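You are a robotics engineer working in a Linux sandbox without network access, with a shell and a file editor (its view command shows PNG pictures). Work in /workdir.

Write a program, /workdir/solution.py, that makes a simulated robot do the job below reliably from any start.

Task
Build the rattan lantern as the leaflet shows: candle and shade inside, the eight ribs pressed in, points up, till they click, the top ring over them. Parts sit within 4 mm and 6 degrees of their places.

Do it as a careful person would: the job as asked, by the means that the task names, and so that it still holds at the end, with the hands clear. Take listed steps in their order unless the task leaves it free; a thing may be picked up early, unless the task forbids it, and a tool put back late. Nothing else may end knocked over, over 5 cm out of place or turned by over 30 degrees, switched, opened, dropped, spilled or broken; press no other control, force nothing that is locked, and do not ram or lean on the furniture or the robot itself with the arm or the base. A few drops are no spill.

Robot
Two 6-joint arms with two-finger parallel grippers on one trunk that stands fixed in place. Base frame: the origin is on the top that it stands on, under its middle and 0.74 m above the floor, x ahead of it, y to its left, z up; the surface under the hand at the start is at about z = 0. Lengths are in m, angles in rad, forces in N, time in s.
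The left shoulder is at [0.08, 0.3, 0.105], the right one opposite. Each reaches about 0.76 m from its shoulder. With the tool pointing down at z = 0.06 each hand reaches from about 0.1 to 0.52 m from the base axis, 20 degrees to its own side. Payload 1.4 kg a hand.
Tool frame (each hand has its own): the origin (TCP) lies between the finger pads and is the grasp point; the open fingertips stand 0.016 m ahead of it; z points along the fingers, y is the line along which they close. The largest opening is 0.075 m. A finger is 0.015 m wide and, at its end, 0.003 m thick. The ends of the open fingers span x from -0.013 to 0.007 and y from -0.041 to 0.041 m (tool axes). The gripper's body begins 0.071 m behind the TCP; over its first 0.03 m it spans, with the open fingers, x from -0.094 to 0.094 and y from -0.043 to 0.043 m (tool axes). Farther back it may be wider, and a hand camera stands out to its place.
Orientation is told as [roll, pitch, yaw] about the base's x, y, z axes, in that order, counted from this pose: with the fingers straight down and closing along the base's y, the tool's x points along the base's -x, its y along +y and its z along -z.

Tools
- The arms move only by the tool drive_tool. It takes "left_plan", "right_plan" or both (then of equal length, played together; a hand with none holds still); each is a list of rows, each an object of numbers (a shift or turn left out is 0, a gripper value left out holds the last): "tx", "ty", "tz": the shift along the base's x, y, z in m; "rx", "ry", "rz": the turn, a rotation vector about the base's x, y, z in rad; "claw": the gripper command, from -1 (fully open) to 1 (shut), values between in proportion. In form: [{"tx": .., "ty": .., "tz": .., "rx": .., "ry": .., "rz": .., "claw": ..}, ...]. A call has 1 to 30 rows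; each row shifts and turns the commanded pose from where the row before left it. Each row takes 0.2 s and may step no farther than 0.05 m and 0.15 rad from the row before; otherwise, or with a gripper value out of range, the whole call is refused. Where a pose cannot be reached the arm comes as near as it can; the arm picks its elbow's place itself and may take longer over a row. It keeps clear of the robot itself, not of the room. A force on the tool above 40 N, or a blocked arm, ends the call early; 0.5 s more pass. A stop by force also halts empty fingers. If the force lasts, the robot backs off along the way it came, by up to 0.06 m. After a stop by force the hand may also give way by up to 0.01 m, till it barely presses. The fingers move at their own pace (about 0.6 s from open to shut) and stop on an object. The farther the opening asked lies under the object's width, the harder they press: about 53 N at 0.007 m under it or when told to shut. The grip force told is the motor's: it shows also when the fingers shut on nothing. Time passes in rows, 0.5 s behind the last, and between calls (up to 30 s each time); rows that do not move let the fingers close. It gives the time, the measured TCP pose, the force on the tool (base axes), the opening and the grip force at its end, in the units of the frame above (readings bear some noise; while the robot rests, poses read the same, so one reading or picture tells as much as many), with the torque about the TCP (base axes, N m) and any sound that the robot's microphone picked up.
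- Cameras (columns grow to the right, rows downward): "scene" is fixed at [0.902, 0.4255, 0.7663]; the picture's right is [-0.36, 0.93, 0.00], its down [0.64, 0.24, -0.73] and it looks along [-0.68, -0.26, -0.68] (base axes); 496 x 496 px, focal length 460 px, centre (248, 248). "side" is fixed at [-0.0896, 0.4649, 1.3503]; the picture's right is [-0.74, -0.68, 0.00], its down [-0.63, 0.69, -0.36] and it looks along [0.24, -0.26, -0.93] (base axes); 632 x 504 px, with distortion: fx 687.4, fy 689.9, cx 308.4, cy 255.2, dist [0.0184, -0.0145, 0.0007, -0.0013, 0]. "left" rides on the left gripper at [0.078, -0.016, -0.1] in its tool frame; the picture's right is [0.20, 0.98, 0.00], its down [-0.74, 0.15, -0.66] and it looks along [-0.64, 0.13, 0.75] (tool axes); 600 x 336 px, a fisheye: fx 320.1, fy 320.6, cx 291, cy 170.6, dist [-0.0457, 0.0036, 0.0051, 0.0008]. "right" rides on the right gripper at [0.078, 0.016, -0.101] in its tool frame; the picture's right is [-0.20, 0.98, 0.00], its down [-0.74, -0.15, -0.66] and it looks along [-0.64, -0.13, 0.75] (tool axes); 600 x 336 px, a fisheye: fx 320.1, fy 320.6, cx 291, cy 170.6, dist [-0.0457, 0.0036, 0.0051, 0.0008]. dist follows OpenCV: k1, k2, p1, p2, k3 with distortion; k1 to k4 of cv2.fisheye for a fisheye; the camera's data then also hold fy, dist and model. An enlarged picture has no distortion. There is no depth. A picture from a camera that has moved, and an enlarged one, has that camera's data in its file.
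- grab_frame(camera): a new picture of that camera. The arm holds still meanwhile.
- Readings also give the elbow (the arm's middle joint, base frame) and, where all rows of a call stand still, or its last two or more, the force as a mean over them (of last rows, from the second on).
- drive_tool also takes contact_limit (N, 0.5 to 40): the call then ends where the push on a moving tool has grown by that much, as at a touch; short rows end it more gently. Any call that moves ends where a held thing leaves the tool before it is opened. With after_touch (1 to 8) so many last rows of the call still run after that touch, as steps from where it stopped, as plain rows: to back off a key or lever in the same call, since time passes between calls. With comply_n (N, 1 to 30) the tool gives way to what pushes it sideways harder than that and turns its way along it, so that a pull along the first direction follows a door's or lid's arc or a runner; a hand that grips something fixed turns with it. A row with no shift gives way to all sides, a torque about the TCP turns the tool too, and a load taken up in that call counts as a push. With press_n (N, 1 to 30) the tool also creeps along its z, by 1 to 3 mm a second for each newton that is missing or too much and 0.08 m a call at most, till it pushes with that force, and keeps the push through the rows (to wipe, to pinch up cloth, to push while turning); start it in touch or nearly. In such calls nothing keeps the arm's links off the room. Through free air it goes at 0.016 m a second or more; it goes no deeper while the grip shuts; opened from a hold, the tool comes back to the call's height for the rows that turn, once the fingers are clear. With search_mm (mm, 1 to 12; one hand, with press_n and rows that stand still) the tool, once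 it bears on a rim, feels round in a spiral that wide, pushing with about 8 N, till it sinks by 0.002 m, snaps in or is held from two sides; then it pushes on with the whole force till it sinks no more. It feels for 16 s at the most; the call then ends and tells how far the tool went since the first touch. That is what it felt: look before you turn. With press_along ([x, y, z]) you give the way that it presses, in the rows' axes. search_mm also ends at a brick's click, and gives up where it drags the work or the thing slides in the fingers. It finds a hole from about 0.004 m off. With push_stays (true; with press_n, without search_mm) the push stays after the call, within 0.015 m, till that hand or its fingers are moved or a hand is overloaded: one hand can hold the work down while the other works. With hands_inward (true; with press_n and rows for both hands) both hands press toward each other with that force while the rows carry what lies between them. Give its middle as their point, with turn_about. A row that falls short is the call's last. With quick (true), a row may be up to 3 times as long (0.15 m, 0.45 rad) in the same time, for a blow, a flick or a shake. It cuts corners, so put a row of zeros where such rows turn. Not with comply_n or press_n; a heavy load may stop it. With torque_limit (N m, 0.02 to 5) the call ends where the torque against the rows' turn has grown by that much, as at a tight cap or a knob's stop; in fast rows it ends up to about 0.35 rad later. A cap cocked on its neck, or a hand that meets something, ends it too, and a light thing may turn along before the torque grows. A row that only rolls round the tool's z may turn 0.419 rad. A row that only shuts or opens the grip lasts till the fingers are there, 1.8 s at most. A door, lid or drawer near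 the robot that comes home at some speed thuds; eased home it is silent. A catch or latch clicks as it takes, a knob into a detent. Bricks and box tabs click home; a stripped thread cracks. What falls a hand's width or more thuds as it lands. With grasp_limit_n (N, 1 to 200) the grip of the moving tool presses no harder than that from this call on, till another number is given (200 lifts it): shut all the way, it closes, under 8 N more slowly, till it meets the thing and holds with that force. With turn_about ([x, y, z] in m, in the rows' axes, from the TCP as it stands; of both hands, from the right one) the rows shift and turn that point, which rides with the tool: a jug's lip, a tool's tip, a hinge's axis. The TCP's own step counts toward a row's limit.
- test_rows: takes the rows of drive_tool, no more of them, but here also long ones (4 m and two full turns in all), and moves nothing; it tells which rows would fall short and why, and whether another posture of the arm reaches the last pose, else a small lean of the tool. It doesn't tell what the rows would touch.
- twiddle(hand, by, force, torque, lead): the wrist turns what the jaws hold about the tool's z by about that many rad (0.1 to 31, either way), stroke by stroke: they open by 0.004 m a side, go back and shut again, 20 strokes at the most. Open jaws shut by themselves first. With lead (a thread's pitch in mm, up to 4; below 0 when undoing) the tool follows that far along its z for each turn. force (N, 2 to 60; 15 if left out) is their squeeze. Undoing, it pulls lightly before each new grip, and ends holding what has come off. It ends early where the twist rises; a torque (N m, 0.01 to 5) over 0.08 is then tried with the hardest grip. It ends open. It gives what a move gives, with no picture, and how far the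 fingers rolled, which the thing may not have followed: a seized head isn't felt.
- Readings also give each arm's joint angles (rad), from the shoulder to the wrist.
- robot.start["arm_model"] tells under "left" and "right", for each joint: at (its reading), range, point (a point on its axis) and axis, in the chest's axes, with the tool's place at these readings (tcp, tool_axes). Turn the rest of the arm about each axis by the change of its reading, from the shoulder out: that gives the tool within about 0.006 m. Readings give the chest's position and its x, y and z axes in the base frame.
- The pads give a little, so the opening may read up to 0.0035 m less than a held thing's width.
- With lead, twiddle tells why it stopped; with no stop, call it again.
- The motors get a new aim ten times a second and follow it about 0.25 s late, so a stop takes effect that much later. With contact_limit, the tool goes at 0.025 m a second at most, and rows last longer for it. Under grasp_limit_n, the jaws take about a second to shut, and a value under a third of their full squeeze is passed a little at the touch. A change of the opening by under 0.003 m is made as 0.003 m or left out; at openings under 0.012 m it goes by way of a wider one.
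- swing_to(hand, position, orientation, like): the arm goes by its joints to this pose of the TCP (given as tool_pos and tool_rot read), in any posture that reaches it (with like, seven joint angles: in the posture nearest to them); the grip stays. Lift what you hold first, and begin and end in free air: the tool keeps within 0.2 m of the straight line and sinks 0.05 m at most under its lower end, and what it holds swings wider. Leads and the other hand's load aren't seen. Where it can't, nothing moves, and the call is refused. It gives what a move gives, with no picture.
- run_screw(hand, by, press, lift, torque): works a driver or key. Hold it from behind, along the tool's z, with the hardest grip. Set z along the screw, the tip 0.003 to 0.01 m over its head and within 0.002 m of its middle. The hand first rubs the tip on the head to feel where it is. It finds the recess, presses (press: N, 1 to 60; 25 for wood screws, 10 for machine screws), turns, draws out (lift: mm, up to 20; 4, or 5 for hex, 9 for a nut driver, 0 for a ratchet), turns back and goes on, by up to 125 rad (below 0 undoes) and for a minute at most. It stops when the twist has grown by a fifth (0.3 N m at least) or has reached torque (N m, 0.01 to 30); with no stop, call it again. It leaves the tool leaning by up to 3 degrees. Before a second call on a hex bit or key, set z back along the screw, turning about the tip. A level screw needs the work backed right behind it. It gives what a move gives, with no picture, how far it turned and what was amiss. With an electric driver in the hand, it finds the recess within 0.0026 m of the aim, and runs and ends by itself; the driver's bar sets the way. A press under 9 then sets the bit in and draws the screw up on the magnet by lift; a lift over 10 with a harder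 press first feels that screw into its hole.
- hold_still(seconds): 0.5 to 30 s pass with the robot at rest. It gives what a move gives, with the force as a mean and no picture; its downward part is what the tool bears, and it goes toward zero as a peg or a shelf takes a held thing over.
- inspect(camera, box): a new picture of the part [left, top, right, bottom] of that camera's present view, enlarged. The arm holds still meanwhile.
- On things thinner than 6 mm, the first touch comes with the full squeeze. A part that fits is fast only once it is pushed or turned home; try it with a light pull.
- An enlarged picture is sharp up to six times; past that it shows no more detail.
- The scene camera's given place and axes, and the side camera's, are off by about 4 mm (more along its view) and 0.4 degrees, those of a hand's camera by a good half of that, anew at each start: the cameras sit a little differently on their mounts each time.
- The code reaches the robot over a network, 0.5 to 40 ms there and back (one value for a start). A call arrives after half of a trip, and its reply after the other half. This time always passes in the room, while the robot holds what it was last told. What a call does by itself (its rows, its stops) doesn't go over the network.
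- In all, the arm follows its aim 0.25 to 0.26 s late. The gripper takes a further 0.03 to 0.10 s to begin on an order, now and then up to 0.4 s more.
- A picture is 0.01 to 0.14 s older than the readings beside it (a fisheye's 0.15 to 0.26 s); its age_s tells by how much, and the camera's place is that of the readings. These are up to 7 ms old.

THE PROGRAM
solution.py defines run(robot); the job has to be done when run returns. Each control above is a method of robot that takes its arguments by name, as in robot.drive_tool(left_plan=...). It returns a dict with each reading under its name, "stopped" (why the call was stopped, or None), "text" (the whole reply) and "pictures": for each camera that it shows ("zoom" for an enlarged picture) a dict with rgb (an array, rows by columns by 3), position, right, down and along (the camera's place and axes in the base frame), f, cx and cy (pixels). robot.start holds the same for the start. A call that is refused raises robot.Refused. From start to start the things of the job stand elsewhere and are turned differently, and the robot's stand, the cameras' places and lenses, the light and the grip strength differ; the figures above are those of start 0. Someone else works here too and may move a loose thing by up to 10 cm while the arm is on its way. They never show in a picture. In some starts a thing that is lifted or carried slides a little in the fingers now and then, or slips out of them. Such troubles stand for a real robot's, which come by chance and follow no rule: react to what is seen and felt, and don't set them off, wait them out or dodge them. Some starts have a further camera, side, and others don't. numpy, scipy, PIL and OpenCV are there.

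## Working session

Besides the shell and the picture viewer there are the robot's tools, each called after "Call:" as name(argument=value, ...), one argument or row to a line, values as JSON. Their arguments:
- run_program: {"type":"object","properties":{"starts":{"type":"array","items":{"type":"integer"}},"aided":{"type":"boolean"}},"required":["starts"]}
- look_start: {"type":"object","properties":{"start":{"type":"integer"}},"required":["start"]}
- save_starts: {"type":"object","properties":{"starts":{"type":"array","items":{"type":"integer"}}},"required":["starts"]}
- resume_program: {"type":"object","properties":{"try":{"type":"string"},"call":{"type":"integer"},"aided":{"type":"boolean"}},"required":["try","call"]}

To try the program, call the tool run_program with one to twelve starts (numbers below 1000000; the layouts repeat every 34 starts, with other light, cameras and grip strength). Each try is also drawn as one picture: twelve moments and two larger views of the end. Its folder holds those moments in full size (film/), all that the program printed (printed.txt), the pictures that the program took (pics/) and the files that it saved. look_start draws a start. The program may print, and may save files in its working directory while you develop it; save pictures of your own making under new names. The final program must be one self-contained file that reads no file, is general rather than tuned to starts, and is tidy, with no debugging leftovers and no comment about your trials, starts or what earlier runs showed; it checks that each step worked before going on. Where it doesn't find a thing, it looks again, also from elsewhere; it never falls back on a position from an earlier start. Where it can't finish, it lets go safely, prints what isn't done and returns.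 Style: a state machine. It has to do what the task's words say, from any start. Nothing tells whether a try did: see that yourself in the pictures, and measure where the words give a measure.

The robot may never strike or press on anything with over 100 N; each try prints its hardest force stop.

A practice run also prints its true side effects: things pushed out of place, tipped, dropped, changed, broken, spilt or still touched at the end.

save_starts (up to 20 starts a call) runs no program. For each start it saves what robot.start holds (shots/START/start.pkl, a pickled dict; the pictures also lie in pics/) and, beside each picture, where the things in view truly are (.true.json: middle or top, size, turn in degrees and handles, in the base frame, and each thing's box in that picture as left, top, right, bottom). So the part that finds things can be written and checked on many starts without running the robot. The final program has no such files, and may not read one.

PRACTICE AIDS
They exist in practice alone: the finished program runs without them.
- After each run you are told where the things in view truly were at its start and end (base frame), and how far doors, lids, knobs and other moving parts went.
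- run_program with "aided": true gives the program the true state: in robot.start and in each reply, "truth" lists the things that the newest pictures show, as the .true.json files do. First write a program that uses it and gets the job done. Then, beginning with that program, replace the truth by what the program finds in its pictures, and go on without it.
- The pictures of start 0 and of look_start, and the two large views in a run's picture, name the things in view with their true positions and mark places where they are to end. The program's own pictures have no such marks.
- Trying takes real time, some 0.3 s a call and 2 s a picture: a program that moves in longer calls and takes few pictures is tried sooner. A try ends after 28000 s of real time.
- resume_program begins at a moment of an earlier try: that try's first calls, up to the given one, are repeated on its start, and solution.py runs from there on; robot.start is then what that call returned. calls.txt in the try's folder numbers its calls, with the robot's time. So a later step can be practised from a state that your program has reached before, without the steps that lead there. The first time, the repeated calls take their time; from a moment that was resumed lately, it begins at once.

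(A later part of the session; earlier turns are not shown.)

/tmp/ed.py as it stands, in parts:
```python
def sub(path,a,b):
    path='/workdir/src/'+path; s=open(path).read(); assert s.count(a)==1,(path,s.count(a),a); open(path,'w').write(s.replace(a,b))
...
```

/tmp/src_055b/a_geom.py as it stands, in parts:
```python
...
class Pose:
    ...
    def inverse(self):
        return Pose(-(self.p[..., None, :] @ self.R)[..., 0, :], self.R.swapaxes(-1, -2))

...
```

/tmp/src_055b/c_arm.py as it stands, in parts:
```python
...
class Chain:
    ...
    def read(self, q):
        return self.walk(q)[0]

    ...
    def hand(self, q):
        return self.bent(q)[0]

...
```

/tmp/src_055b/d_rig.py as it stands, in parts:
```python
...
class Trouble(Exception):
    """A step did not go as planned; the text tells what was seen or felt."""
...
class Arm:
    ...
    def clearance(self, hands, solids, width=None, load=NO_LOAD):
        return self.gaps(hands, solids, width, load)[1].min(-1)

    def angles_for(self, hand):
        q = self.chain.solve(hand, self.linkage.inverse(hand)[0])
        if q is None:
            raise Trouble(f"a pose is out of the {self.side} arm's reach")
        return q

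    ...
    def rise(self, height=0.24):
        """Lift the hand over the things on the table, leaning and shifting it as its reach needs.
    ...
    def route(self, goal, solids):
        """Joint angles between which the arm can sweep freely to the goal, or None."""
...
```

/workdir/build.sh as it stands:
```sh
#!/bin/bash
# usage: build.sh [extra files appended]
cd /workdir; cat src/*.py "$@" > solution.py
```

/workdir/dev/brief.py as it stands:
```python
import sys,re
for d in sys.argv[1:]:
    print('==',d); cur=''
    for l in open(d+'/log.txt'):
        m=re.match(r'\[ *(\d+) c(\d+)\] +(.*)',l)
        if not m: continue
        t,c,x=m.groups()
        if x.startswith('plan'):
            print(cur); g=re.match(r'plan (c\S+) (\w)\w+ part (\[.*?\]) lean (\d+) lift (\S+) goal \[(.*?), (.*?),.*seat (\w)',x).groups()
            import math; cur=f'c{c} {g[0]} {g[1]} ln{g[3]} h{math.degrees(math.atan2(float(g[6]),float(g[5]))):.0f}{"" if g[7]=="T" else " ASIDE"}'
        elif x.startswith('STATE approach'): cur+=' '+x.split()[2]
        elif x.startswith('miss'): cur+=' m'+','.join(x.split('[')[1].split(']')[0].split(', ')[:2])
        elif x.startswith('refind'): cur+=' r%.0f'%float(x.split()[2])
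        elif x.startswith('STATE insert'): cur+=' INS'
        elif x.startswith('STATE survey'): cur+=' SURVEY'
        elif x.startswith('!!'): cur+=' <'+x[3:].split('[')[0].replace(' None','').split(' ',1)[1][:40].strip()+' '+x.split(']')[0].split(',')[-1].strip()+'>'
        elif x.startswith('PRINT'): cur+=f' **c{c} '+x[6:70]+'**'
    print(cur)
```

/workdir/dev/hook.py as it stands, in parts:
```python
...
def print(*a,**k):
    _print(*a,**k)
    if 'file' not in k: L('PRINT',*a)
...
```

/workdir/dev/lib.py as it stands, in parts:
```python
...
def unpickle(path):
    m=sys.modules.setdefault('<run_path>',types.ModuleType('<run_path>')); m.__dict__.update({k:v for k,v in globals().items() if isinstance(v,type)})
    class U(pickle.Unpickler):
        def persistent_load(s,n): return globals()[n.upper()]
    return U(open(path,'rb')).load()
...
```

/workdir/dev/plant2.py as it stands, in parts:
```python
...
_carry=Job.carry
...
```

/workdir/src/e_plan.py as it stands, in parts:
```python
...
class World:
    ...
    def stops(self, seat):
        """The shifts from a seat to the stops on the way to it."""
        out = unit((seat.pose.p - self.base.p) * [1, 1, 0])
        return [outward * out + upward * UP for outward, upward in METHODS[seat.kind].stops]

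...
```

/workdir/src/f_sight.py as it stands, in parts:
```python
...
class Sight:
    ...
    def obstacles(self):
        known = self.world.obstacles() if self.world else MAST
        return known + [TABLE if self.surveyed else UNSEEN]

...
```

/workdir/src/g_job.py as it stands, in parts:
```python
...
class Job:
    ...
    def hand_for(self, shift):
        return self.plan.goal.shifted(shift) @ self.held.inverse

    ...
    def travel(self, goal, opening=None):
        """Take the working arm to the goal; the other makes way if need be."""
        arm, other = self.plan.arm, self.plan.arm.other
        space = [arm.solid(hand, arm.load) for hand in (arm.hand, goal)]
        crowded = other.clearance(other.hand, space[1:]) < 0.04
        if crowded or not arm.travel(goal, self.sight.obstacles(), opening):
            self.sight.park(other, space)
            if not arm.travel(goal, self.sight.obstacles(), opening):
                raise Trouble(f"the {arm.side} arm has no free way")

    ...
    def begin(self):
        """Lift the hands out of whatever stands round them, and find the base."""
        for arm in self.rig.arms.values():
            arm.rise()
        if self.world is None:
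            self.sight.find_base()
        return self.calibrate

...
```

```bash
cd /workdir; R=runs/057_start11; python dev/brief.py $R | tail -4 | cut -c1-400; ls $R/*carry.pkl; tail -30 $R/log.txt | cut -c1-200 | grep -v " f[0-9]" | head -24; cat > /tmp/r11.py <<'E'
exec(open('dev/lib.py').read())
import re
np.set_printoptions(precision=3,suppress=True,linewidth=200)
fs=sorted(glob.glob('runs/057_start11/st_*_carry.pkl'),key=lambda f:int(re.findall(r'st_(\d+)',f)[0]))
for f in fs[3:]:
    job,n,name=unpickle(f); w=job.world; arm=job.plan.arm; goal=job.hand_for(job.plan.stops[0])
    sol=job.sight.obstacles()
    print(f,'hand',arm.hand.p,arm.hand.z,'goal',goal.p,goal.z,'seat',job.plan.seat is not None, 'q',np.degrees(arm.q).round(),np.degrees(arm.linkage.inverse(goal)[0]).round(),arm.linkage.inverse(arm.hand)[1])
    print('  ',[(k,type(s).__name__,round(float(arm.clearance(arm.hand,[s],load=arm.load)),3),round(float(arm.clearance(goal,[s],load=arm.load)),3)) for k,s in enumerate(sol) if min(arm.clearance(arm.hand,[s],load=arm.load),arm.clearance(goal,[s],load=arm.load))<0.02])
E
python /tmp/r11.py
```

```text
c155 c0.5 l ln30 h-180 shade r1 r2 r1 r2 m-1.4,-1.7 m-1.6,-0.4 m-0.7,0.5 INS
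c206 c1.2 r ln59 h45 rib r4 r7 r5 r4 r0 **c230 PLANT rib side [208.0, -296.0] leaflet [184.5, 57.0, -9.0]** **c233 carry: dropped** SURVEY **c412 only the lost rib now 1** SURVEY
c624 c5.3 r ln90 h-82 ASIDE rib r3 r2 r4 r0 **c648 grasp: the rib is not in the fingers** SURVEY
c858 c5.9 r ln90 h-58 ASIDE rib r3 r6 r3 r2 **c886 carry: the right arm has no free way** **c888 carry: the right arm has no free way** **c890 carry: the right arm has no free way** **c892 carry: the right arm has no free way** **c894 carry: the right arm has no free way** **c894 stopped** **c894 1434 s, 894 calls**
runs/057_start11/st_122_carry.pkl
runs/057_start11/st_171_carry.pkl
runs/057_start11/st_884_carry.pkl
runs/057_start11/st_886_carry.pkl
runs/057_start11/st_888_carry.pkl
runs/057_start11/st_890_carry.pkl
runs/057_start11/st_892_carry.pkl
[1424 c886]    tr r False to [280.8, 46.8, 76.8] err [237.6, -234.9, 12.6]
[1424 c886] PRINT carry: the right arm has no free way
[1424 c886] STATE recover rib right w10.7
[1425 c886] STATE carry rib right w10.7
[1425 c886]    tr r False to [196.9, 49.0, 76.8] err [321.5, -237.1, 12.6]
[1426 c888]    tr l True to [319.6, 449.9, 280.0] err [-0.7, -0.7, 2.0]
[1427 c888]    tr r False to [196.9, 49.0, 76.8] err [321.4, -237.1, 12.4]
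[1427 c888] PRINT carry: the right arm has no free way
[1427 c888] STATE recover rib right w10.7
[1427 c888] STATE carry rib right w10.7
[1428 c888]    tr r False to [271.8, 37.4, 76.8] err [246.5, -225.5, 12.4]
[1429 c890]    tr l True to [319.6, 449.9, 280.0] err [-0.3, -0.4, 1.7]
[1429 c890]    tr r False to [271.8, 37.4, 76.8] err [246.6, -225.5, 12.4]
[1429 c890] PRINT carry: the right arm has no free way
[1429 c890] STATE recover rib right w10.7
[1429 c890] STATE carry rib right w10.7
[1430 c890]    tr r False to [197.8, 69.6, 76.6] err [320.7, -257.7, 12.6]
[1431 c892]    tr l True to [319.6, 449.9, 280.0] err [-0.4, -0.8, 1.5]
[1432 c892]    tr r False to [197.8, 69.6, 76.6] err [320.7, -257.7, 12.7]
[1432 c892] PRINT carry: the right arm has no free way
[1432 c892] STATE recover rib right w10.7
[1432 c892] STATE carry rib right w10.7
[1433 c892]    tr r False to [201.5, 33.1, 76.8] err [316.9, -221.2, 12.5]
[1434 c894]    tr l True to [319.6, 449.9, 280.0] err [-0.5, -0.5, 2.0]
runs/057_start11/st_886_carry.pkl hand [ 0.518 -0.188  0.089] [ 0.146  0.092 -0.985] goal [0.197 0.049 0.077] [-0.003  0.034 -0.999] seat False q [ 6. 43. 54. 77. 86. 72.] [62. 25. 86. 68. 89. 70.] 0.2805410540179494
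   [(14, 'Drum', 0.183, 0.018), (21, 'Block', -0.001, 0.14), (26, 'Block', -0.034, 0.14)]
runs/057_start11/st_888_carry.pkl hand [ 0.518 -0.188  0.089] [ 0.146  0.092 -0.985] goal [0.272 0.037 0.077] [-0.012  0.032 -0.999] seat False q [ 6. 43. 54. 77. 86. 72.] [53. 35. 70. 74. 88. 46.] 0.2817537233892675
   [(14, 'Drum', 0.183, 0.017), (21, 'Block', -0.001, 0.182), (26, 'Block', -0.034, 0.106)]
runs/057_start11/st_890_carry.pkl hand [ 0.518 -0.188  0.089] [ 0.146  0.092 -0.985] goal [0.198 0.07  0.077] [ 0.05   0.2   -0.979] seat False q [ 6. 43. 54. 77. 86. 72.] [62. 18. 95. 55. 87. 79.] 0.28139018118396897
   [(21, 'Block', -0.001, 0.119), (26, 'Block', -0.034, 0.119)]
runs/057_start11/st_892_carry.pkl hand [ 0.518 -0.188  0.089] [ 0.146  0.092 -0.985] goal [0.201 0.033 0.077] [-0.012  0.031 -0.999] seat False q [ 6. 43. 54. 77. 86. 72.] [61. 25. 86. 69. 89. 53.] 0.280965604707095
   [(21, 'Block', -0.001, 0.161), (26, 'Block', -0.034, 0.161)]
```

```bash
cd /workdir; cat > /tmp/e4.py <<'E'
exec(open('/tmp/ed.py').read())
sub('g_job.py','''        """Take the working arm to the goal; the other makes way if need be."""''','''        """Take the working arm to the goal; the other makes way if need be.

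        An arm that finds no way is raised, so that the next try starts in the open.
        """''')
sub('g_job.py','''                raise Trouble(f"the {arm.side} arm has no free way")''','''                arm.rise()
                raise Trouble(f"the {arm.side} arm has no free way")''')
E
python /tmp/e4.py
cat > /tmp/r11.py <<'E'
exec(open('dev/lib.py').read())
np.set_printoptions(precision=3,suppress=True,linewidth=200)
for n in 884,886,888,890:
    job,n,name=unpickle(f'runs/057_start11/st_{n}_carry.pkl'); w=job.world; arm=job.plan.arm; goal=job.hand_for(job.plan.stops[0])
    def mv(g,**k): arm.q=arm.angles_for(g)
    arm.move=mv; arm.rise(); print(arm.hand.p,arm.hand.z,arm.clearance(arm.hand,job.sight.obstacles(),load=arm.load)); r=arm.route(goal,job.sight.obstacles()); print(None if r is None else len(r))
E
python /tmp/r11.py; for s in 5 21 4; do python dev/brief.py runs/057_start$s | tail -5 | cut -c1-330; done
```

```text
[ 0.518 -0.188  0.24 ] [ 0.477  0.175 -0.861] 0.018631955815906983
1
[ 0.518 -0.188  0.24 ] [ 0.478  0.174 -0.861] 0.01862580291364776
2
[ 0.518 -0.188  0.24 ] [ 0.478  0.174 -0.861] 0.018713689570419453
2
[ 0.518 -0.188  0.24 ] [ 0.478  0.174 -0.861] 0.018626739294900326
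2
c96 c1.0 l ln30 h0 candle r2 r2 r0 r1 m-1.9,0.9 m-2.8,0.2 m0.5,0.3 INS
c147 c0.5 l ln30 h0 shade r2 r1 r2 r0 m-3.8,-2.5 m-1.1,-1.2 m0.4,-0.1 INS
c198 c1.1 r ln59 h90 rib r1 r6 r1 r2 **c219 PLANT rib side [256.0, -266.0] leaflet [213.0, 63.6, -9.0]** **c222 carry: dropped** SURVEY **c406 only the lost rib now 1** SURVEY **c612 choose: no arm can take the rib as it seems to lie** SURVEY **c830 choose: no arm can take the rib as it seems to lie** SURVEY
c1047 c6.1 r ln90 h-63 ASIDE rib r3 r1 r2 r2 **c1086 The rib is laid down, to be taken anew.**
c1086 c3.9 r ln65 h90 rib r8 r2 r2 r1 m2.7,-0.3 m3.0,0.4 m0.2,1.8 INS <snap 18.0> **c1153 RECOVERED** **c1153 stopped** **c1153 1713 s, 1153 calls**
c100 c1.1 l ln30 h0 candle r3 r4 r3 r3 m-1.3,0.5 m-1.4,1.4 m0.1,-0.4 INS
c151 c0.5 l ln30 h0 shade r3 r3 r2 r1 m-0.8,1.2 m1.2,0.6 m0.2,0.5 INS
c200 c1.2 r ln59 h90 rib r7 r4 r3 r2 **c221 PLANT rib side [213.0, -259.0] leaflet [189.8, 62.2, -9.0]** **c224 carry: dropped** SURVEY **c385 only the lost rib now 1** SURVEY **c601 survey: no loose rib is in sight** SURVEY
c813 c7.3 r ln110 h-76 ASIDE rib r4 r3 r4 r2 **c858 The rib is laid down, to be taken anew.**
c858 c3.7 r ln65 h90 rib r6 r2 r4 r2 m-1.4,-1.2 m-0.7,0.6 INS <snap 15.8> **c916 RECOVERED** **c916 stopped** **c916 1423 s, 916 calls**
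c464 c7.6 l ln110 h124 ASIDE rib **c469 approach: the rib is not where it was seen** SURVEY
c551 c4.2 r ln52 h90 rib r37 r17 r6 r12 r5 r3 **c586 grasp: the rib is not in the fingers** SURVEY
c616 c5.2 l ln70 h88 ASIDE rib **c619 approach: the rib is not where it was seen** SURVEY
c694 c5.1 l ln110 h91 ASIDE rib r34 r14 r3 r5 r2 **c742 The rib is laid down, to be taken anew.**
c742 c4.9 l ln80 h90 rib r5 r4 r3 r3 m-0.2,-3.6 m0.1,-3.3 m0.0,-0.9 m-0.9,-0.9 INS <snap 16.1> **c810 RECOVERED** **c810 stopped** **c810 1401 s, 810 calls**
```

```bash
cd /workdir; cat > dev/opt.py <<'E'
_OPT.update(DROP=dict(rib=0.25,candle=0.25,shade=0.15,ring=0.25),LIFT=0.3)
E
./build.sh dev/hook.py dev/drop.py; python -m py_compile solution.py; rm -f runs/05[0-7]_*/views_*.pkl; df -h /workdir | tail -1
```

```text
/dev/vda        252G   28G   54G  34% /
```

Call:
run_program(
  starts=[39,42,46,47,53,58,62,63,66,73],
)

```text
start 39: the program ran to its end; ended at 1776 s after 1376 calls; force stops 0; side effects: none; picture: runs/058_start39/film.png
truly, at the start (base frame, m): battery candle middle [0.212, 0.418, 0.047], turned -60.0 degrees; woven shade middle [0.31, 0.485, 0.062], turned -90.0 degrees; top ring middle [0.395, 0.345, 0.017], turned -90.0 degrees; cane rib middle [0.285, -0.04, 0.084], turned -90.0 degrees; cane rib middle [0.285, -0.095, 0.084], turned -90.0 degrees; cane rib middle [0.285, -0.15, 0.084], turned -90.0 degrees; cane rib middle [0.285, -0.205, 0.084], turned -90.0 degrees; cane rib middle [0.37, -0.04, 0.084], turned -90.0 degrees; cane rib middle [0.37, -0.095, 0.084], turned -90.0 degrees; cane rib middle [0.37, -0.15, 0.084], turned -90.0 degrees; cane rib middle [0.37, -0.205, 0.084], turned -90.0 degrees; lantern base middle [0.32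, 0.15, 0.024], turned -90.0 degrees; lantern work board middle [0.34, 0.15, 0.018], turned -90.0 degrees; leaflet middle [0.627, 0.208, 0.133], turned -91.0 degrees; teal work t-shirt middle [0.466, 0.698, 0.046], its own corners (two of the hem, then the upper outer ends) [[0.509, 0.797, 0.002], [0.49, 0.765, 0.002], [0.426, 0.795, 0.031], [0.44, 0.794, 0.004]], the middle of its top edge [0.445, 0.64, 0.079], 12% lying open
truly, at the end (base frame, m): battery candle middle [0.323, 0.15, 0.069], turned -159.0 degrees; woven shade middle [0.323, 0.151, 0.084], turned -165.0 degrees; top ring middle [0.322, 0.151, 0.144], turned -134.0 degrees; cane rib middle [0.321, 0.207, 0.092], turned -14.0 degrees; cane rib middle [0.379, 0.151, 0.092], turned -31.0 degrees; cane rib middle [0.265, 0.149, 0.092], turned -31.0 degrees; cane rib middle [0.323, 0.093, 0.092], turned 22.0 degrees; cane rib middle [0.362, 0.191, 0.092], turned -52.0 degrees; cane rib middle [0.363, 0.11, 0.092], turned -74.0 degrees; cane rib middle [0.281, 0.19, 0.092], turned -19.0 degrees; cane rib middle [0.282, 0.109, 0.092], turned 1.0 degrees; lantern base middle [0.322, 0.15, 0.024], turned -89.0 degrees; lantern work board middle [0.34, 0.15, 0.018], turned -90.0 degrees; teal work t-shirt middle [0.466, 0.698, 0.046], its own corners (two of the hem, then the upper outer ends) [[0.509, 0.797, 0.002], [0.49, 0.765, 0.002], [0.426, 0.795, 0.031], [0.44, 0.794, 0.004]], the middle of its top edge [0.445, 0.64, 0.079], 12% lying open
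DROP shade carry 7 17 [63.0, 166.0, 161.0]
carry: dropped
survey: no loose shade is in sight
The shade is laid down, to be taken anew.
approach: the shade is not where it was seen
The shade is laid down, to be taken anew.
The shade is laid down, to be taken anew.
DROP rib carry 15 25 [123.0, -20.0, 185.0]
carry: dropped
DROP rib carry 9 11 [6.0, -104.0, 66.0]
carry: dropped
grasp: the left arm stopped in row 7 (left hand): the held thing left the tool; the commanded pose is now the measured one
DROP ring carry 5 14 [59.0, 108.0, 211.0]
carry: dropped
All parts are in their places; 8 of 8 ribs were heard to click.
2242 s, 1376 calls

start 42: the program ran to its end; ended at 1332 s after 1136 calls; force stops 0; side effects: none; picture: runs/058_start42/film.png
truly, at the start (base frame, m): battery candle middle [0.133, 0.441, 0.022], turned 89.0 degrees; woven shade middle [0.31, 0.485, 0.062], turned -90.0 degrees; top ring middle [0.368, 0.326, 0.017], turned 171.0 degrees; cane rib middle [0.285, -0.04, 0.084], turned -90.0 degrees; cane rib middle [0.285, -0.095, 0.084], turned -90.0 degrees; cane rib middle [0.285, -0.15, 0.084], turned -90.0 degrees; cane rib middle [0.285, -0.205, 0.084], turned -90.0 degrees; cane rib middle [0.37, -0.04, 0.084], turned -90.0 degrees; cane rib middle [0.37, -0.095, 0.084], turned -90.0 degrees; cane rib middle [0.37, -0.15, 0.084], turned -90.0 degrees; cane rib middle [0.37, -0.205, 0.084], turned -90.0 degrees; lantern base middle [0.32, 0.15, 0.024], turned -90.0 degrees; lantern work board middle [0.34, 0.15, 0.018], turned -90.0 degrees; leaflet middle [0.613, 0.094, 0.133], turned -92.0 degrees; teal work t-shirt middle [0.466, 0.698, 0.046], its own corners (two of the hem, then the upper outer ends) [[0.509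, 0.797, 0.002], [0.49, 0.765, 0.002], [0.426, 0.795, 0.031], [0.44, 0.794, 0.004]], the middle of its top edge [0.445, 0.64, 0.079], 12% lying open
truly, at the end (base frame, m): battery candle middle [0.323, 0.15, 0.069], turned -11.0 degrees; woven shade middle [0.323, 0.15, 0.084], turned -163.0 degrees; top ring middle [0.321, 0.149, 0.144], turned 134.0 degrees; cane rib middle [0.379, 0.149, 0.092], turned -31.0 degrees; cane rib middle [0.281, 0.11, 0.092], turned 32.0 degrees; cane rib middle [0.362, 0.109, 0.092], turned -72.0 degrees; cane rib middle [0.321, 0.093, 0.092], turned 20.0 degrees; cane rib middle [0.282, 0.19, 0.092], turned -20.0 degrees; cane rib middle [0.322, 0.207, 0.092], turned -29.0 degrees; cane rib middle [0.362, 0.19, 0.092], turned -60.0 degrees; cane rib middle [0.265, 0.15, 0.092], turned 105.0 degrees; lantern base middle [0.322, 0.15, 0.024], turned -90.0 degrees; lantern work board middle [0.34, 0.15, 0.018], turned -90.0 degrees; teal work t-shirt middle [0.466, 0.698, 0.046], its own corners (two of the hem, then the upper outer ends) [[0.509, 0.797, 0.002], [0.49, 0.765, 0.002], [0.426, 0.795, 0.031], [0.44, 0.794, 0.004]], the middle of its top edge [0.445, 0.64, 0.079], 12% lying open
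The candle is laid down, to be taken anew.
carry: the right arm stopped in row 9 (right hand): the held thing left the tool; the commanded pose is now the measured one
DROP rib carry 7 9 [47.0, -82.0, 58.0]
carry: dropped
DROP rib carry 5 13 [-71.0, -222.0, 113.0]
carry: dropped
approach: the rib is not where it was seen
DROP rib carry 24 30 [-21.0, -91.0, 64.0]
carry: dropped
DROP rib carry 8 27 [7.0, -60.0, 256.0]
carry: dropped
The rib is laid down, to be taken anew.
All parts are in their places; 8 of 8 ribs were heard to click.
1433 s, 1136 calls

start 46: the program ran to its end; ended at 886 s after 844 calls; force stops 0; side effects: none; picture: runs/058_start46/film.png
truly, at the start (base frame, m): battery candle middle [0.159, -0.01, 0.038], turned 82.0 degrees; woven shade middle [0.21, 0.191, 0.062], turned -20.0 degrees; top ring middle [0.365, 0.117, 0.017], turned -97.0 degrees; cane rib middle [0.285, -0.34, 0.084], turned -90.0 degrees; cane rib middle [0.285, -0.395, 0.084], turned -90.0 degrees; cane rib middle [0.285, -0.45, 0.084], turned -90.0 degrees; cane rib middle [0.285, -0.505, 0.084], turned -90.0 degrees; cane rib middle [0.37, -0.34, 0.084], turned -90.0 degrees; cane rib middle [0.37, -0.395, 0.084], turned -90.0 degrees; cane rib middle [0.37, -0.45, 0.084], turned -90.0 degrees; cane rib middle [0.37, -0.505, 0.084], turned -90.0 degrees; teal work t-shirt middle [0.466, 0.398, 0.046], its own corners (two of the hem, then the upper outer ends) [[0.509, 0.497, 0.002], [0.49, 0.465, 0.002], [0.426, 0.495, 0.031], [0.44, 0.494, 0.004]], the middle of its top edge [0.445, 0.34, 0.079], 12% lying open; lantern work board middle [0.34, -0.15, 0.018], turned -90.0 degrees; lantern base middle [0.32, -0.15, 0.024], turned -90.0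 degrees
truly, at the end (base frame, m): battery candle middle [0.323, -0.15, 0.069], turned 93.0 degrees; woven shade middle [0.323, -0.15, 0.084], turned -50.0 degrees; top ring middle [0.322, -0.149, 0.144], turned -90.0 degrees; cane rib middle [0.322, -0.207, 0.092], turned -98.0 degrees; cane rib middle [0.265, -0.15, 0.092], turned -51.0 degrees; cane rib middle [0.282, -0.19, 0.092], turned 14.0 degrees; cane rib middle [0.322, -0.093, 0.092], turned 4.0 degrees; cane rib middle [0.379, -0.15, 0.092], turned -89.0 degrees; cane rib middle [0.281, -0.11, 0.092], turned 26.0 degrees; cane rib middle [0.362, -0.109, 0.092], turned -29.0 degrees; cane rib middle [0.362, -0.19, 0.092], turned -91.0 degrees; teal work t-shirt middle [0.466, 0.398, 0.046], its own corners (two of the hem, then the upper outer ends) [[0.509, 0.497, 0.002], [0.49, 0.465, 0.002], [0.426, 0.495, 0.031], [0.44, 0.494, 0.004]], the middle of its top edge [0.445, 0.34, 0.079], 12% lying open; lantern work board middle [0.34, -0.15, 0.018], turned -90.0 degrees; lantern base middle [0.322, -0.15, 0.024], turned -90.0 degrees
DROP rib carry 5 16 [118.0, -262.0, 112.0]
carry: dropped
DROP rib grasp 3 8 [-32.0, -297.0, 48.0]
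grasp: dropped
All parts are in their places; 8 of 8 ribs were heard to click.
1085 s, 844 calls

start 47: the program ran to its end; ended at 1083 s after 928 calls; force stops 0; side effects: none; picture: runs/058_start47/film.png
truly, at the start (base frame, m): battery candle middle [0.266, 0.292, 0.047], turned 61.0 degrees; woven shade middle [0.253, 0.538, 0.062], turned 14.0 degrees; top ring middle [0.395, 0.345, 0.017], turned -90.0 degrees; cane rib middle [0.285, -0.04, 0.084], turned -90.0 degrees; cane rib middle [0.285, -0.095, 0.084], turned -90.0 degrees; cane rib middle [0.285, -0.15, 0.084], turned -90.0 degrees; cane rib middle [0.285, -0.205, 0.084], turned -90.0 degrees; cane rib middle [0.37, -0.04, 0.084], turned -90.0 degrees; cane rib middle [0.37, -0.095, 0.084], turned -90.0 degrees; cane rib middle [0.37, -0.15, 0.084], turned -90.0 degrees; cane rib middle [0.37, -0.205, 0.084], turned -90.0 degrees; lantern base middle [0.32, 0.15, 0.024], turned -90.0 degrees; lantern work board middle [0.34, 0.15, 0.018], turned -90.0 degrees; leaflet middle [0.614, 0.178, 0.133], turned -91.0 degrees; teal work t-shirt middle [0.466, 0.698, 0.046], its own corners (two of the hem, then the upper outer ends) [[0.509, 0.797, 0.002], [0.49, 0.765, 0.002], [0.426, 0.795, 0.031], [0.44, 0.794, 0.004]], the middle of its top edge [0.445, 0.64, 0.079], 12% lying open
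truly, at the end (base frame, m): battery candle middle [0.322, 0.149, 0.069], turned -81.0 degrees; woven shade middle [0.322, 0.15, 0.084], turned -72.0 degrees; top ring middle [0.321, 0.15, 0.144], turned -134.0 degrees; cane rib middle [0.378, 0.15, 0.092], turned -31.0 degrees; cane rib middle [0.264, 0.148, 0.092], turned -30.0 degrees; cane rib middle [0.281, 0.108, 0.092], turned -116.0 degrees; cane rib middle [0.321, 0.092, 0.092], turned -71.0 degrees; cane rib middle [0.361, 0.109, 0.092], turned -77.0 degrees; cane rib middle [0.28, 0.189, 0.092], turned -21.0 degrees; cane rib middle [0.32, 0.206, 0.092], turned -18.0 degrees; cane rib middle [0.36, 0.19, 0.092], turned -56.0 degrees; lantern base middle [0.321, 0.149, 0.024], turned -89.0 degrees; lantern work board middle [0.34, 0.15, 0.018], turned -90.0 degrees; teal work t-shirt middle [0.466, 0.698, 0.046], its own corners (two of the hem, then the upper outer ends) [[0.509, 0.797, 0.002], [0.49, 0.765, 0.002], [0.426, 0.795, 0.031], [0.44, 0.794, 0.004]], the middle of its top edge [0.445, 0.64, 0.079], 12% lying open
DROP candle carry 6 10 [-12.0, 57.0, 77.0]
carry: dropped
DROP rib carry 8 10 [5.0, -101.0, 59.0]
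carry: dropped
The rib is laid down, to be taken anew.
DROP ring grasp 9 10 [74.0, 190.0, 104.0]
grasp: dropped
All parts are in their places; 8 of 8 ribs were heard to click.
1286 s, 928 calls

start 53: the program ran to its end; ended at 1160 s after 1022 calls; force stops 0; side effects: none; picture: runs/058_start53/film.png
truly, at the start (base frame, m): battery candle middle [0.238, 0.347, 0.047], turned -76.0 degrees; woven shade middle [0.244, 0.466, 0.062], turned 71.0 degrees; top ring middle [0.395, 0.295, 0.017], turned -90.0 degrees; cane rib middle [0.285, -0.09, 0.084], turned -90.0 degrees; cane rib middle [0.285, -0.145, 0.084], turned -90.0 degrees; cane rib middle [0.285, -0.2, 0.084], turned -90.0 degrees; cane rib middle [0.281, -0.261, 0.084], turned -87.0 degrees; cane rib middle [0.37, -0.09, 0.084], turned -90.0 degrees; cane rib middle [0.37, -0.145, 0.084], turned -90.0 degrees; cane rib middle [0.37, -0.2, 0.084], turned -90.0 degrees; cane rib middle [0.37, -0.255, 0.084], turned -90.0 degrees; lantern base middle [0.32, 0.1, 0.024], turned -90.0 degrees; lantern work board middle [0.34, 0.1, 0.018], turned -90.0 degrees; leaflet middle [0.604, 0.084, 0.133], turned -92.0 degrees; teal work t-shirt middle [0.466, 0.648, 0.046], its own corners (two of the hem, then the upper outer ends) [[0.509, 0.747, 0.002], [0.49, 0.715, 0.002], [0.426, 0.745, 0.031], [0.44, 0.744, 0.004]], the middle of its top edge [0.445, 0.59, 0.079], 12% lying open
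truly, at the end (base frame, m): battery candle middle [0.322, 0.1, 0.069], turned -166.0 degrees; woven shade middle [0.323, 0.098, 0.084], turned -22.0 degrees; top ring middle [0.322, 0.101, 0.144], turned -134.0 degrees; cane rib middle [0.378, 0.1, 0.092], turned -30.0 degrees; cane rib middle [0.28, 0.14, 0.092], turned -70.0 degrees; cane rib middle [0.362, 0.06, 0.092], turned -83.0 degrees; cane rib middle [0.322, 0.043, 0.092], turned -73.0 degrees; cane rib middle [0.32, 0.157, 0.092], turned -17.0 degrees; cane rib middle [0.361, 0.141, 0.092], turned -56.0 degrees; cane rib middle [0.281, 0.059, 0.092], turned -63.0 degrees; cane rib middle [0.264, 0.099, 0.092], turned 9.0 degrees; teal work t-shirt middle [0.466, 0.648, 0.046], its own corners (two of the hem, then the upper outer ends) [[0.509, 0.747, 0.002], [0.49, 0.715, 0.002], [0.426, 0.745, 0.031], [0.44, 0.744, 0.004]], the middle of its top edge [0.445, 0.59, 0.079], 12% lying open; lantern base middle [0.321, 0.1, 0.024], turned -89.0 degrees; lantern work board middle [0.34, 0.1, 0.018], turned -90.0 degrees
DROP rib grasp 8 8 [50.0, -358.0, 118.0]
grasp: dropped
DROP rib grasp 5 8 [-41.0, -308.0, 80.0]
grasp: dropped
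approach: the rib is not where it was seen
DROP rib carry 21 30 [-79.0, -103.0, 113.0]
carry: dropped
The rib is laid down, to be taken anew.
All parts are in their places; 8 of 8 ribs were heard to click.
1348 s, 1022 calls

start 58: the program ran to its end; ended at 950 s after 848 calls; force stops 0; side effects: none; picture: runs/058_start58/film.png
truly, at the start (base frame, m): battery candle middle [0.242, 0.373, 0.047], turned -61.0 degrees; woven shade middle [0.303, 0.509, 0.062], turned 8.0 degrees; top ring middle [0.395, 0.345, 0.017], turned -90.0 degrees; cane rib middle [0.285, -0.04, 0.084], turned -90.0 degrees; cane rib middle [0.285, -0.095, 0.084], turned -90.0 degrees; cane rib middle [0.285, -0.15, 0.084], turned -90.0 degrees; cane rib middle [0.285, -0.205, 0.084], turned -90.0 degrees; cane rib middle [0.37, -0.04, 0.084], turned -90.0 degrees; cane rib middle [0.37, -0.095, 0.084], turned -90.0 degrees; cane rib middle [0.37, -0.15, 0.084], turned -90.0 degrees; cane rib middle [0.37, -0.205, 0.084], turned -90.0 degrees; lantern base middle [0.32, 0.15, 0.024], turned -90.0 degrees; leaflet middle [0.611, 0.203, 0.133], turned -87.0 degrees; lantern work board middle [0.34, 0.15, 0.018], turned -90.0 degrees; teal work t-shirt middle [0.466, 0.698, 0.046], its own corners (two of the hem, then the upper outer ends) [[0.509, 0.797, 0.002], [0.49, 0.765, 0.002], [0.426, 0.795, 0.031], [0.44, 0.794, 0.004]], the middle of its top edge [0.445, 0.64, 0.079], 12% lying open
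truly, at the end (base frame, m): battery candle middle [0.321, 0.149, 0.069], turned -139.0 degrees; woven shade middle [0.322, 0.149, 0.084], turned -62.0 degrees; top ring middle [0.321, 0.149, 0.144], turned -133.0 degrees; cane rib middle [0.377, 0.151, 0.092], turned -29.0 degrees; cane rib middle [0.362, 0.11, 0.092], turned -69.0 degrees; cane rib middle [0.263, 0.147, 0.092], turned -28.0 degrees; cane rib middle [0.322, 0.092, 0.092], turned -66.0 degrees; cane rib middle [0.318, 0.206, 0.092], turned -14.0 degrees; cane rib middle [0.359, 0.191, 0.092], turned -58.0 degrees; cane rib middle [0.279, 0.188, 0.092], turned -19.0 degrees; cane rib middle [0.282, 0.107, 0.092], turned -68.0 degrees; lantern base middle [0.32, 0.149, 0.024], turned -88.0 degrees; lantern work board middle [0.34, 0.15, 0.018], turned -90.0 degrees; teal work t-shirt middle [0.466, 0.698, 0.046], its own corners (two of the hem, then the upper outer ends) [[0.509, 0.797, 0.002], [0.49, 0.765, 0.002], [0.426, 0.795, 0.031], [0.44, 0.794, 0.004]], the middle of its top edge [0.445, 0.64, 0.079], 12% lying open
DROP rib carry 17 25 [19.0, 53.0, 247.0]
carry: dropped
DROP rib grasp 6 8 [-80.0, 327.0, 92.0]
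grasp: dropped
All parts are in their places; 8 of 8 ribs were heard to click.
1131 s, 848 calls

start 62: the program ran to its end; ended at 1124 s after 970 calls; force stops 0; side effects: none; picture: runs/058_start62/film.png
truly, at the start (base frame, m): battery candle middle [0.204, 0.154, 0.047], turned 160.0 degrees; woven shade middle [0.253, 0.371, 0.062], turned -105.0 degrees; top ring middle [0.395, 0.244, 0.017], turned -90.0 degrees; cane rib middle [0.285, -0.14, 0.084], turned -90.0 degrees; cane rib middle [0.285, -0.195, 0.084], turned -90.0 degrees; cane rib middle [0.279, -0.257, 0.083], turned -34.0 degrees; cane rib middle [0.292, -0.312, 0.083], turned -103.0 degrees; cane rib middle [0.37, -0.14, 0.084], turned -90.0 degrees; cane rib middle [0.37, -0.195, 0.084], turned -90.0 degrees; cane rib middle [0.37, -0.25, 0.084], turned -90.0 degrees; cane rib middle [0.37, -0.305, 0.084], turned -90.0 degrees; lantern base middle [0.32, 0.05, 0.024], turned -90.0 degrees; leaflet middle [0.629, 0.1, 0.133], turned -90.0 degrees; lantern work board middle [0.34, 0.05, 0.018], turned -90.0 degrees; teal work t-shirt middle [0.466, 0.598, 0.046], its own corners (two of the hem, then the upper outer ends) [[0.509, 0.697, 0.002], [0.49, 0.665, 0.002], [0.426, 0.695, 0.031], [0.44, 0.694, 0.004]], the middle of its top edge [0.445, 0.54, 0.079], 12% lying open
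truly, at the end (base frame, m): battery candle middle [0.322, 0.05, 0.069], turned 103.0 degrees; woven shade middle [0.324, 0.05, 0.084], turned 179.0 degrees; top ring middle [0.322, 0.05, 0.144], turned -134.0 degrees; cane rib middle [0.379, 0.051, 0.092], turned -15.0 degrees; cane rib middle [0.281, 0.09, 0.092], turned -57.0 degrees; cane rib middle [0.363, 0.01, 0.092], turned 5.0 degrees; cane rib middle [0.322, -0.007, 0.092], turned 16.0 degrees; cane rib middle [0.321, 0.107, 0.092], turned -19.0 degrees; cane rib middle [0.265, 0.049, 0.092], turned -96.0 degrees; cane rib middle [0.282, 0.009, 0.092], turned -97.0 degrees; cane rib middle [0.362, 0.091, 0.092], turned -40.0 degrees; teal work t-shirt middle [0.466, 0.598, 0.046], its own corners (two of the hem, then the upper outer ends) [[0.509, 0.697, 0.002], [0.49, 0.665, 0.002], [0.426, 0.695, 0.031], [0.44, 0.694, 0.004]], the middle of its top edge [0.445, 0.54, 0.079], 12% lying open
DROP candle grasp 4 10 [-114.0, 110.0, 44.0]
grasp: dropped
DROP rib carry 12 14 [78.0, -28.0, 51.0]
carry: dropped
DROP rib grasp 8 10 [48.0, -242.0, 93.0]
grasp: dropped
DROP rib carry 6 16 [-4.0, -173.0, 113.0]
carry: dropped
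The rib is laid down, to be taken anew.
All parts are in their places; 8 of 8 ribs were heard to click.
1244 s, 970 calls

start 63: the program ran to its end; ended at 1053 s after 966 calls; force stops 1, the hardest at 40 N; side effects: none; picture: runs/058_start63/film.png
truly, at the start (base frame, m): battery candle middle [0.165, 0.227, 0.042], turned -140.0 degrees; woven shade middle [0.207, 0.362, 0.062], turned -121.0 degrees; top ring middle [0.394, 0.29, 0.017], turned -178.0 degrees; cane rib middle [0.285, -0.14, 0.084], turned -90.0 degrees; cane rib middle [0.285, -0.195, 0.084], turned -90.0 degrees; cane rib middle [0.279, -0.257, 0.083], turned -34.0 degrees; cane rib middle [0.292, -0.312, 0.083], turned -103.0 degrees; cane rib middle [0.37, -0.14, 0.084], turned -90.0 degrees; cane rib middle [0.37, -0.195, 0.084], turned -90.0 degrees; cane rib middle [0.37, -0.25, 0.084], turned -90.0 degrees; cane rib middle [0.37, -0.305, 0.084], turned -90.0 degrees; lantern base middle [0.32, 0.05, 0.024], turned -90.0 degrees; teal work t-shirt middle [0.466, 0.598, 0.046], its own corners (two of the hem, then the upper outer ends) [[0.509, 0.697, 0.002], [0.49, 0.665, 0.002], [0.426, 0.695, 0.031], [0.44, 0.694, 0.004]], the middle of its top edge [0.445, 0.54, 0.079], 12% lying open; lantern work board middle [0.34, 0.05, 0.018], turned -90.0 degrees; leaflet middle [0.603, -0.007, 0.133], turned -92.0 degrees
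truly, at the end (base frame, m): battery candle middle [0.322, 0.05, 0.069], turned 149.0 degrees; woven shade middle [0.323, 0.05, 0.084], turned 146.0 degrees; top ring middle [0.321, 0.05, 0.144], turned 90.0 degrees; cane rib middle [0.282, 0.091, 0.092], turned -81.0 degrees; cane rib middle [0.362, 0.009, 0.092], turned -57.0 degrees; cane rib middle [0.281, 0.01, 0.092], turned 16.0 degrees; cane rib middle [0.321, -0.007, 0.092], turned 16.0 degrees; cane rib middle [0.322, 0.107, 0.092], turned -34.0 degrees; cane rib middle [0.362, 0.09, 0.092], turned -65.0 degrees; cane rib middle [0.265, 0.051, 0.092], turned -90.0 degrees; cane rib middle [0.379, 0.05, 0.092], turned -89.0 degrees; teal work t-shirt middle [0.466, 0.598, 0.046], its own corners (two of the hem, then the upper outer ends) [[0.509, 0.697, 0.002], [0.49, 0.665, 0.002], [0.426, 0.695, 0.031], [0.44, 0.694, 0.004]], the middle of its top edge [0.445, 0.54, 0.079], 12% lying open
DROP rib grasp 7 9 [51.0, -193.0, 92.0]
grasp: dropped
DROP rib carry 5 13 [-39.0, -183.0, 99.0]
carry: dropped
The rib is laid down, to be taken anew.
grasp: the left arm stopped in row 1 (left hand): the force on the tool passed its limit at 40 N (the readings are from after the stop); the commanded pose is now the measured one
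All parts are in their places; 8 of 8 ribs were heard to click.
1285 s, 966 calls

start 66: the program ran to its end; ended at 1182 s after 997 calls; force stops 0; side effects: none; picture: runs/058_start66/film.png
truly, at the start (base frame, m): battery candle middle [0.321, 0.485, 0.047], turned 110.0 degrees; woven shade middle [0.21, 0.483, 0.062], turned 75.0 degrees; top ring middle [0.404, 0.337, 0.017], turned 2.0 degrees; cane rib middle [0.285, -0.04, 0.084], turned -90.0 degrees; cane rib middle [0.285, -0.095, 0.084], turned -90.0 degrees; cane rib middle [0.285, -0.15, 0.084], turned -90.0 degrees; cane rib middle [0.285, -0.205, 0.084], turned -90.0 degrees; cane rib middle [0.37, -0.04, 0.084], turned -90.0 degrees; cane rib middle [0.37, -0.095, 0.084], turned -90.0 degrees; cane rib middle [0.37, -0.15, 0.084], turned -90.0 degrees; cane rib middle [0.37, -0.205, 0.084], turned -90.0 degrees; lantern base middle [0.32, 0.15, 0.024], turned -90.0 degrees; lantern work board middle [0.34, 0.15, 0.018], turned -90.0 degrees; leaflet middle [0.625, 0.105, 0.133], turned -91.0 degrees; teal work t-shirt middle [0.466, 0.698, 0.046], its own corners (two of the hem, then the upper outer ends) [[0.509, 0.797, 0.002], [0.49, 0.765, 0.002], [0.426, 0.795, 0.031], [0.44, 0.794, 0.004]], the middle of its top edge [0.445, 0.64, 0.079], 12% lying open
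truly, at the end (base frame, m): battery candle middle [0.323, 0.151, 0.069], turned -129.0 degrees; woven shade middle [0.321, 0.15, 0.084], turned -35.0 degrees; top ring middle [0.322, 0.151, 0.144], turned -44.0 degrees; cane rib middle [0.379, 0.151, 0.092], turned -29.0 degrees; cane rib middle [0.362, 0.111, 0.092], turned -70.0 degrees; cane rib middle [0.265, 0.15, 0.092], turned -39.0 degrees; cane rib middle [0.322, 0.094, 0.092], turned -75.0 degrees; cane rib middle [0.281, 0.19, 0.092], turned -19.0 degrees; cane rib middle [0.361, 0.191, 0.092], turned -54.0 degrees; cane rib middle [0.282, 0.11, 0.092], turned 140.0 degrees; cane rib middle [0.321, 0.208, 0.092], turned -9.0 degrees; lantern base middle [0.322, 0.151, 0.024], turned -89.0 degrees; lantern work board middle [0.34, 0.15, 0.018], turned -90.0 degrees; teal work t-shirt middle [0.466, 0.698, 0.046], its own corners (two of the hem, then the upper outer ends) [[0.509, 0.797, 0.002], [0.49, 0.765, 0.002], [0.426, 0.795, 0.031], [0.44, 0.794, 0.004]], the middle of its top edge [0.445, 0.64, 0.079], 12% lying open
DROP candle carry 4 13 [42.0, 246.0, 103.0]
carry: dropped
The candle is laid down, to be taken anew.
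DROP rib grasp 10 10 [52.0, -292.0, 117.0]
grasp: dropped
DROP rib carry 13 15 [5.0, -95.0, 77.0]
carry: dropped
DROP rib carry 14 25 [-80.0, -58.0, 68.0]
carry: dropped
The rib is laid down, to be taken anew.
All parts are in their places; 8 of 8 ribs were heard to click.
1378 s, 997 calls

start 73: the program ran to its end; ended at 1454 s after 1361 calls; force stops 0; side effects: none; picture: runs/058_start73/film.png
truly, at the start (base frame, m): battery candle middle [0.212, 0.418, 0.047], turned -60.0 degrees; woven shade middle [0.31, 0.485, 0.062], turned -90.0 degrees; top ring middle [0.395, 0.345, 0.017], turned -90.0 degrees; cane rib middle [0.285, -0.04, 0.084], turned -90.0 degrees; cane rib middle [0.285, -0.095, 0.084], turned -90.0 degrees; cane rib middle [0.285, -0.15, 0.084], turned -90.0 degrees; cane rib middle [0.285, -0.205, 0.084], turned -90.0 degrees; cane rib middle [0.37, -0.04, 0.084], turned -90.0 degrees; cane rib middle [0.37, -0.095, 0.084], turned -90.0 degrees; cane rib middle [0.37, -0.15, 0.084], turned -90.0 degrees; cane rib middle [0.37, -0.205, 0.084], turned -90.0 degrees; lantern base middle [0.32, 0.15, 0.024], turned -90.0 degrees; lantern work board middle [0.34, 0.15, 0.018], turned -90.0 degrees; leaflet middle [0.627, 0.208, 0.133], turned -91.0 degrees; teal work t-shirt middle [0.466, 0.698, 0.046], its own corners (two of the hem, then the upper outer ends) [[0.509, 0.797, 0.002], [0.49, 0.765, 0.002], [0.426, 0.795, 0.031], [0.44, 0.794, 0.004]], the middle of its top edge [0.445, 0.64, 0.079], 12% lying open
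truly, at the end (base frame, m): battery candle middle [0.324, 0.148, 0.072], turned -154.0 degrees; woven shade middle [0.322, 0.15, 0.087], turned -152.0 degrees; top ring middle [0.395, 0.345, 0.017], turned -90.0 degrees; cane rib middle [0.28, 0.185, 0.096], turned -11.0 degrees; cane rib middle [0.366, 0.111, 0.095], turned -70.0 degrees; cane rib middle [0.327, 0.091, 0.093], turned -16.0 degrees; cane rib middle [0.38, 0.153, 0.097], turned -10.0 degrees; cane rib middle [0.319, 0.205, 0.098], turned -27.0 degrees; cane rib middle [0.266, 0.144, 0.094], turned 63.0 degrees; cane rib middle [0.456, -0.149, 0.024], turned -87.0 degrees; cane rib middle [0.36, 0.191, 0.099], turned -46.0 degrees; lantern base middle [0.325, 0.151, 0.028], turned -86.0 degrees; lantern work board middle [0.34, 0.15, 0.018], turned -90.0 degrees; teal work t-shirt middle [0.466, 0.698, 0.046], its own corners (two of the hem, then the upper outer ends) [[0.509, 0.797, 0.002], [0.49, 0.765, 0.002], [0.426, 0.795, 0.031], [0.44, 0.794, 0.004]], the middle of its top edge [0.445, 0.64, 0.079], 12% lying open
DROP rib carry 17 24 [93.0, 31.0, 209.0]
carry: dropped
DROP rib grasp 7 8 [54.0, -304.0, 103.0]
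grasp: dropped
DROP rib carry 12 23 [77.0, -184.0, 144.0]
carry: dropped
approach: the rib is not where it was seen
The rib is laid down, to be taken anew.
The rib is laid down, to be taken anew.
A rib's click is missing.
release: the left arm fell short
A rib's click is missing.
A rib's click is missing.
align: the rib in the hand is not made out
align: the rib in the hand is not made out
align: the rib in the hand is not made out
align: the rib in the hand is not made out
align: the rib in the hand is not made out
align: the rib in the hand is not made out
align: the rib in the hand is not made out
align: the rib in the hand is not made out
align: the rib in the hand is not made out
align: the rib in the hand is not made out
align: the rib in the hand is not made out
Not done: rib, rib, ring
1555 s, 1361 calls
```

```bash
cd /workdir; R=runs/058_start73; python dev/brief.py $R | tail -12 | cut -c1-520; n=$(grep -n "click is missing" $R/log.txt | head -1 | cut -d: -f1); sed -n "$((n-34)),$((n+2))p" $R/log.txt | grep -v " f[0-9]" | cut -c1-220
```

```text
c498 c1.5 l ln45 h-0 rib r7 r0 r0 r0 <thud 1.6> **c519 DROP rib carry 12 23 [77.0, -184.0, 144.0]** **c520 carry: dropped** SURVEY
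c545 c1.3 l ln59 h-0 rib r9 r6 r4 r2 m-1.5,0.7 m-1.8,-0.1 m-0.6,-0.2 m0.3,-0.6 m-0.9,-0.5 INS <snap 14.7>
c602 c1.7 l ln45 h-45 rib r12 r0 r0 r6 m-1.9,-0.6 m-2.2,-0.4 m1.1,-0.8 m-0.7,-1.1 INS <snap 11.4>
c658 c2.1 l ln45 h180 rib **c664 approach: the rib is not where it was seen** SURVEY
c743 c4.4 l ln110 h103 ASIDE rib r6 r2 r4 r3 **c792 The rib is laid down, to be taken anew.**
c792 c3.0 l ln55 h180 rib r5 r3 r2 r1 m-0.2,-1.1 m-0.6,-1.2 m-2.1,-0.8 m0.1,0.2 INS <snap 14.0>
c862 c4.7 l ln70 h-69 ASIDE rib r11 r7 r2 r3 r1 **c915 The rib is laid down, to be taken anew.**
c915 c2.9 r ln55 h-90 rib r3 r6 r2 r4 r2 m-1.5,-5.4 m-1.7,-4.7 m-1.5,-0.8 m-0.8,1.3 INS **c1022 A rib's click is missing.**
c1022 c7.6 l ln66 h-90 rib r3 r0 r0 r0 < 0.1> **c1053 release: the left arm fell short** SURVEY
c1080 c7.4 r ln55 h-90 rib r5 r4 r2 r2 **c1120 A rib's click is missing.**
c1120 c7.4 l ln45 h-45 rib r8 r2 r4 r3 **c1162 A rib's click is missing.**
c1162 c7.5 l ln38 h-0 rib r5 r5 r4 r2 **c1193 align: the rib in the hand is not made out** **c1208 align: the rib in the hand is not made out** **c1223 align: the rib in the hand is not made out** **c1238 align: the rib in the hand is not made out** **c1253 align: the rib in the hand is not made out** **c1268 align: the rib in the hand is not made out** **c1283 align: the rib in the hand is not made out** **c1298 align: the rib in the hand is not made out** **c1313 align: the rib in the hand is not made out** **c13
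[1288 c979]   miss rtz [-1.5, -5.4, -2.4] turn 1.5
[1289 c981]    mv r err [2.6, -3.8, -2.2] lag [7.3, 2.9, -8.6, 3.1, 2.3, 6.5] F [0.1, -0.2, 1.4] 
[1292 c983]   miss rtz [-1.7, -4.7, -2.2] turn 0.5
[1293 c985]    mv r err [0.3, -1.3, 0.4] lag [9.4, 3.0, -5.9, -3.4, 3.8, 7.8] F [0.8, 0.3, 0.5] 
[1296 c988]   miss rtz [-1.5, -0.8, 0.4] turn 0.3
[1297 c990]    mv r err [-1.3, -0.1, -1.1] lag [8.7, 4.5, -11.0, -0.2, 5.8, 8.4] F [0.7, 1.3, -0.2] 
[1299 c992]   miss rtz [-0.8, 1.3, -1.0] turn 0.3
[1299 c992] STATE insert rib right w10.8
[1299 c994]    mv r err [0.1, 0.0, 0.1] lag [9.6, 4.3, -11.1, 0.5, 8.5, 9.1] F [-0.2, 0.2, -0.4] 
[1300 c996]    mv r err [0.4, 0.8, -1.6] lag [9.6, 4.3, -11.1, 0.5, 8.5, 9.1] F [1.1, 0.4, 1.4]  part rtz [0.9, -0.0, 3.4]
[1300 c996] STATE press rib right w10.8
[1307 c1012]    mv r err [-0.3, 2.2, 12.4] lag [9.6, 4.3, -11.1, 0.5, 8.5, 9.1] F [-3.4, -12.7, 13.3]  part rtz [5.0, 4.8, -3.9]
[1307 c1012] STATE release rib right w10.5
[1308 c1015]    mv r err [-0.3, 0.1, -1.1] lag [8.0, 8.3, -20.5, 10.3, 5.1, 8.8] F [-0.6, -1.3, 0.2] 
[1310 c1018]    tr r True to [250.4, -410.1, 280.0] err [2.5, -4.3, -2.1]
[1310 c1018] STATE check rib right w3.2
[1314 c1021]    tr l True to [377.0, 26.3, 172.2] err [-2.7, -2.9, 1.2]
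[1315 c1022] STATE choose 
[1315 c1022] STATE reopen rib right w3.2
[1315 c1022] PRINT A rib's click is missing.
[1315 c1022] STATE choose 
[1316 c1022]   plan c7.6 left part [316.3, 95.0, 17.5] lean 66 lift 0.12 goal [-0.1, -57.0, 8.5] seat True q [31.0, -32.0, 144.0, 3.0, 72.0, -8.0]
```

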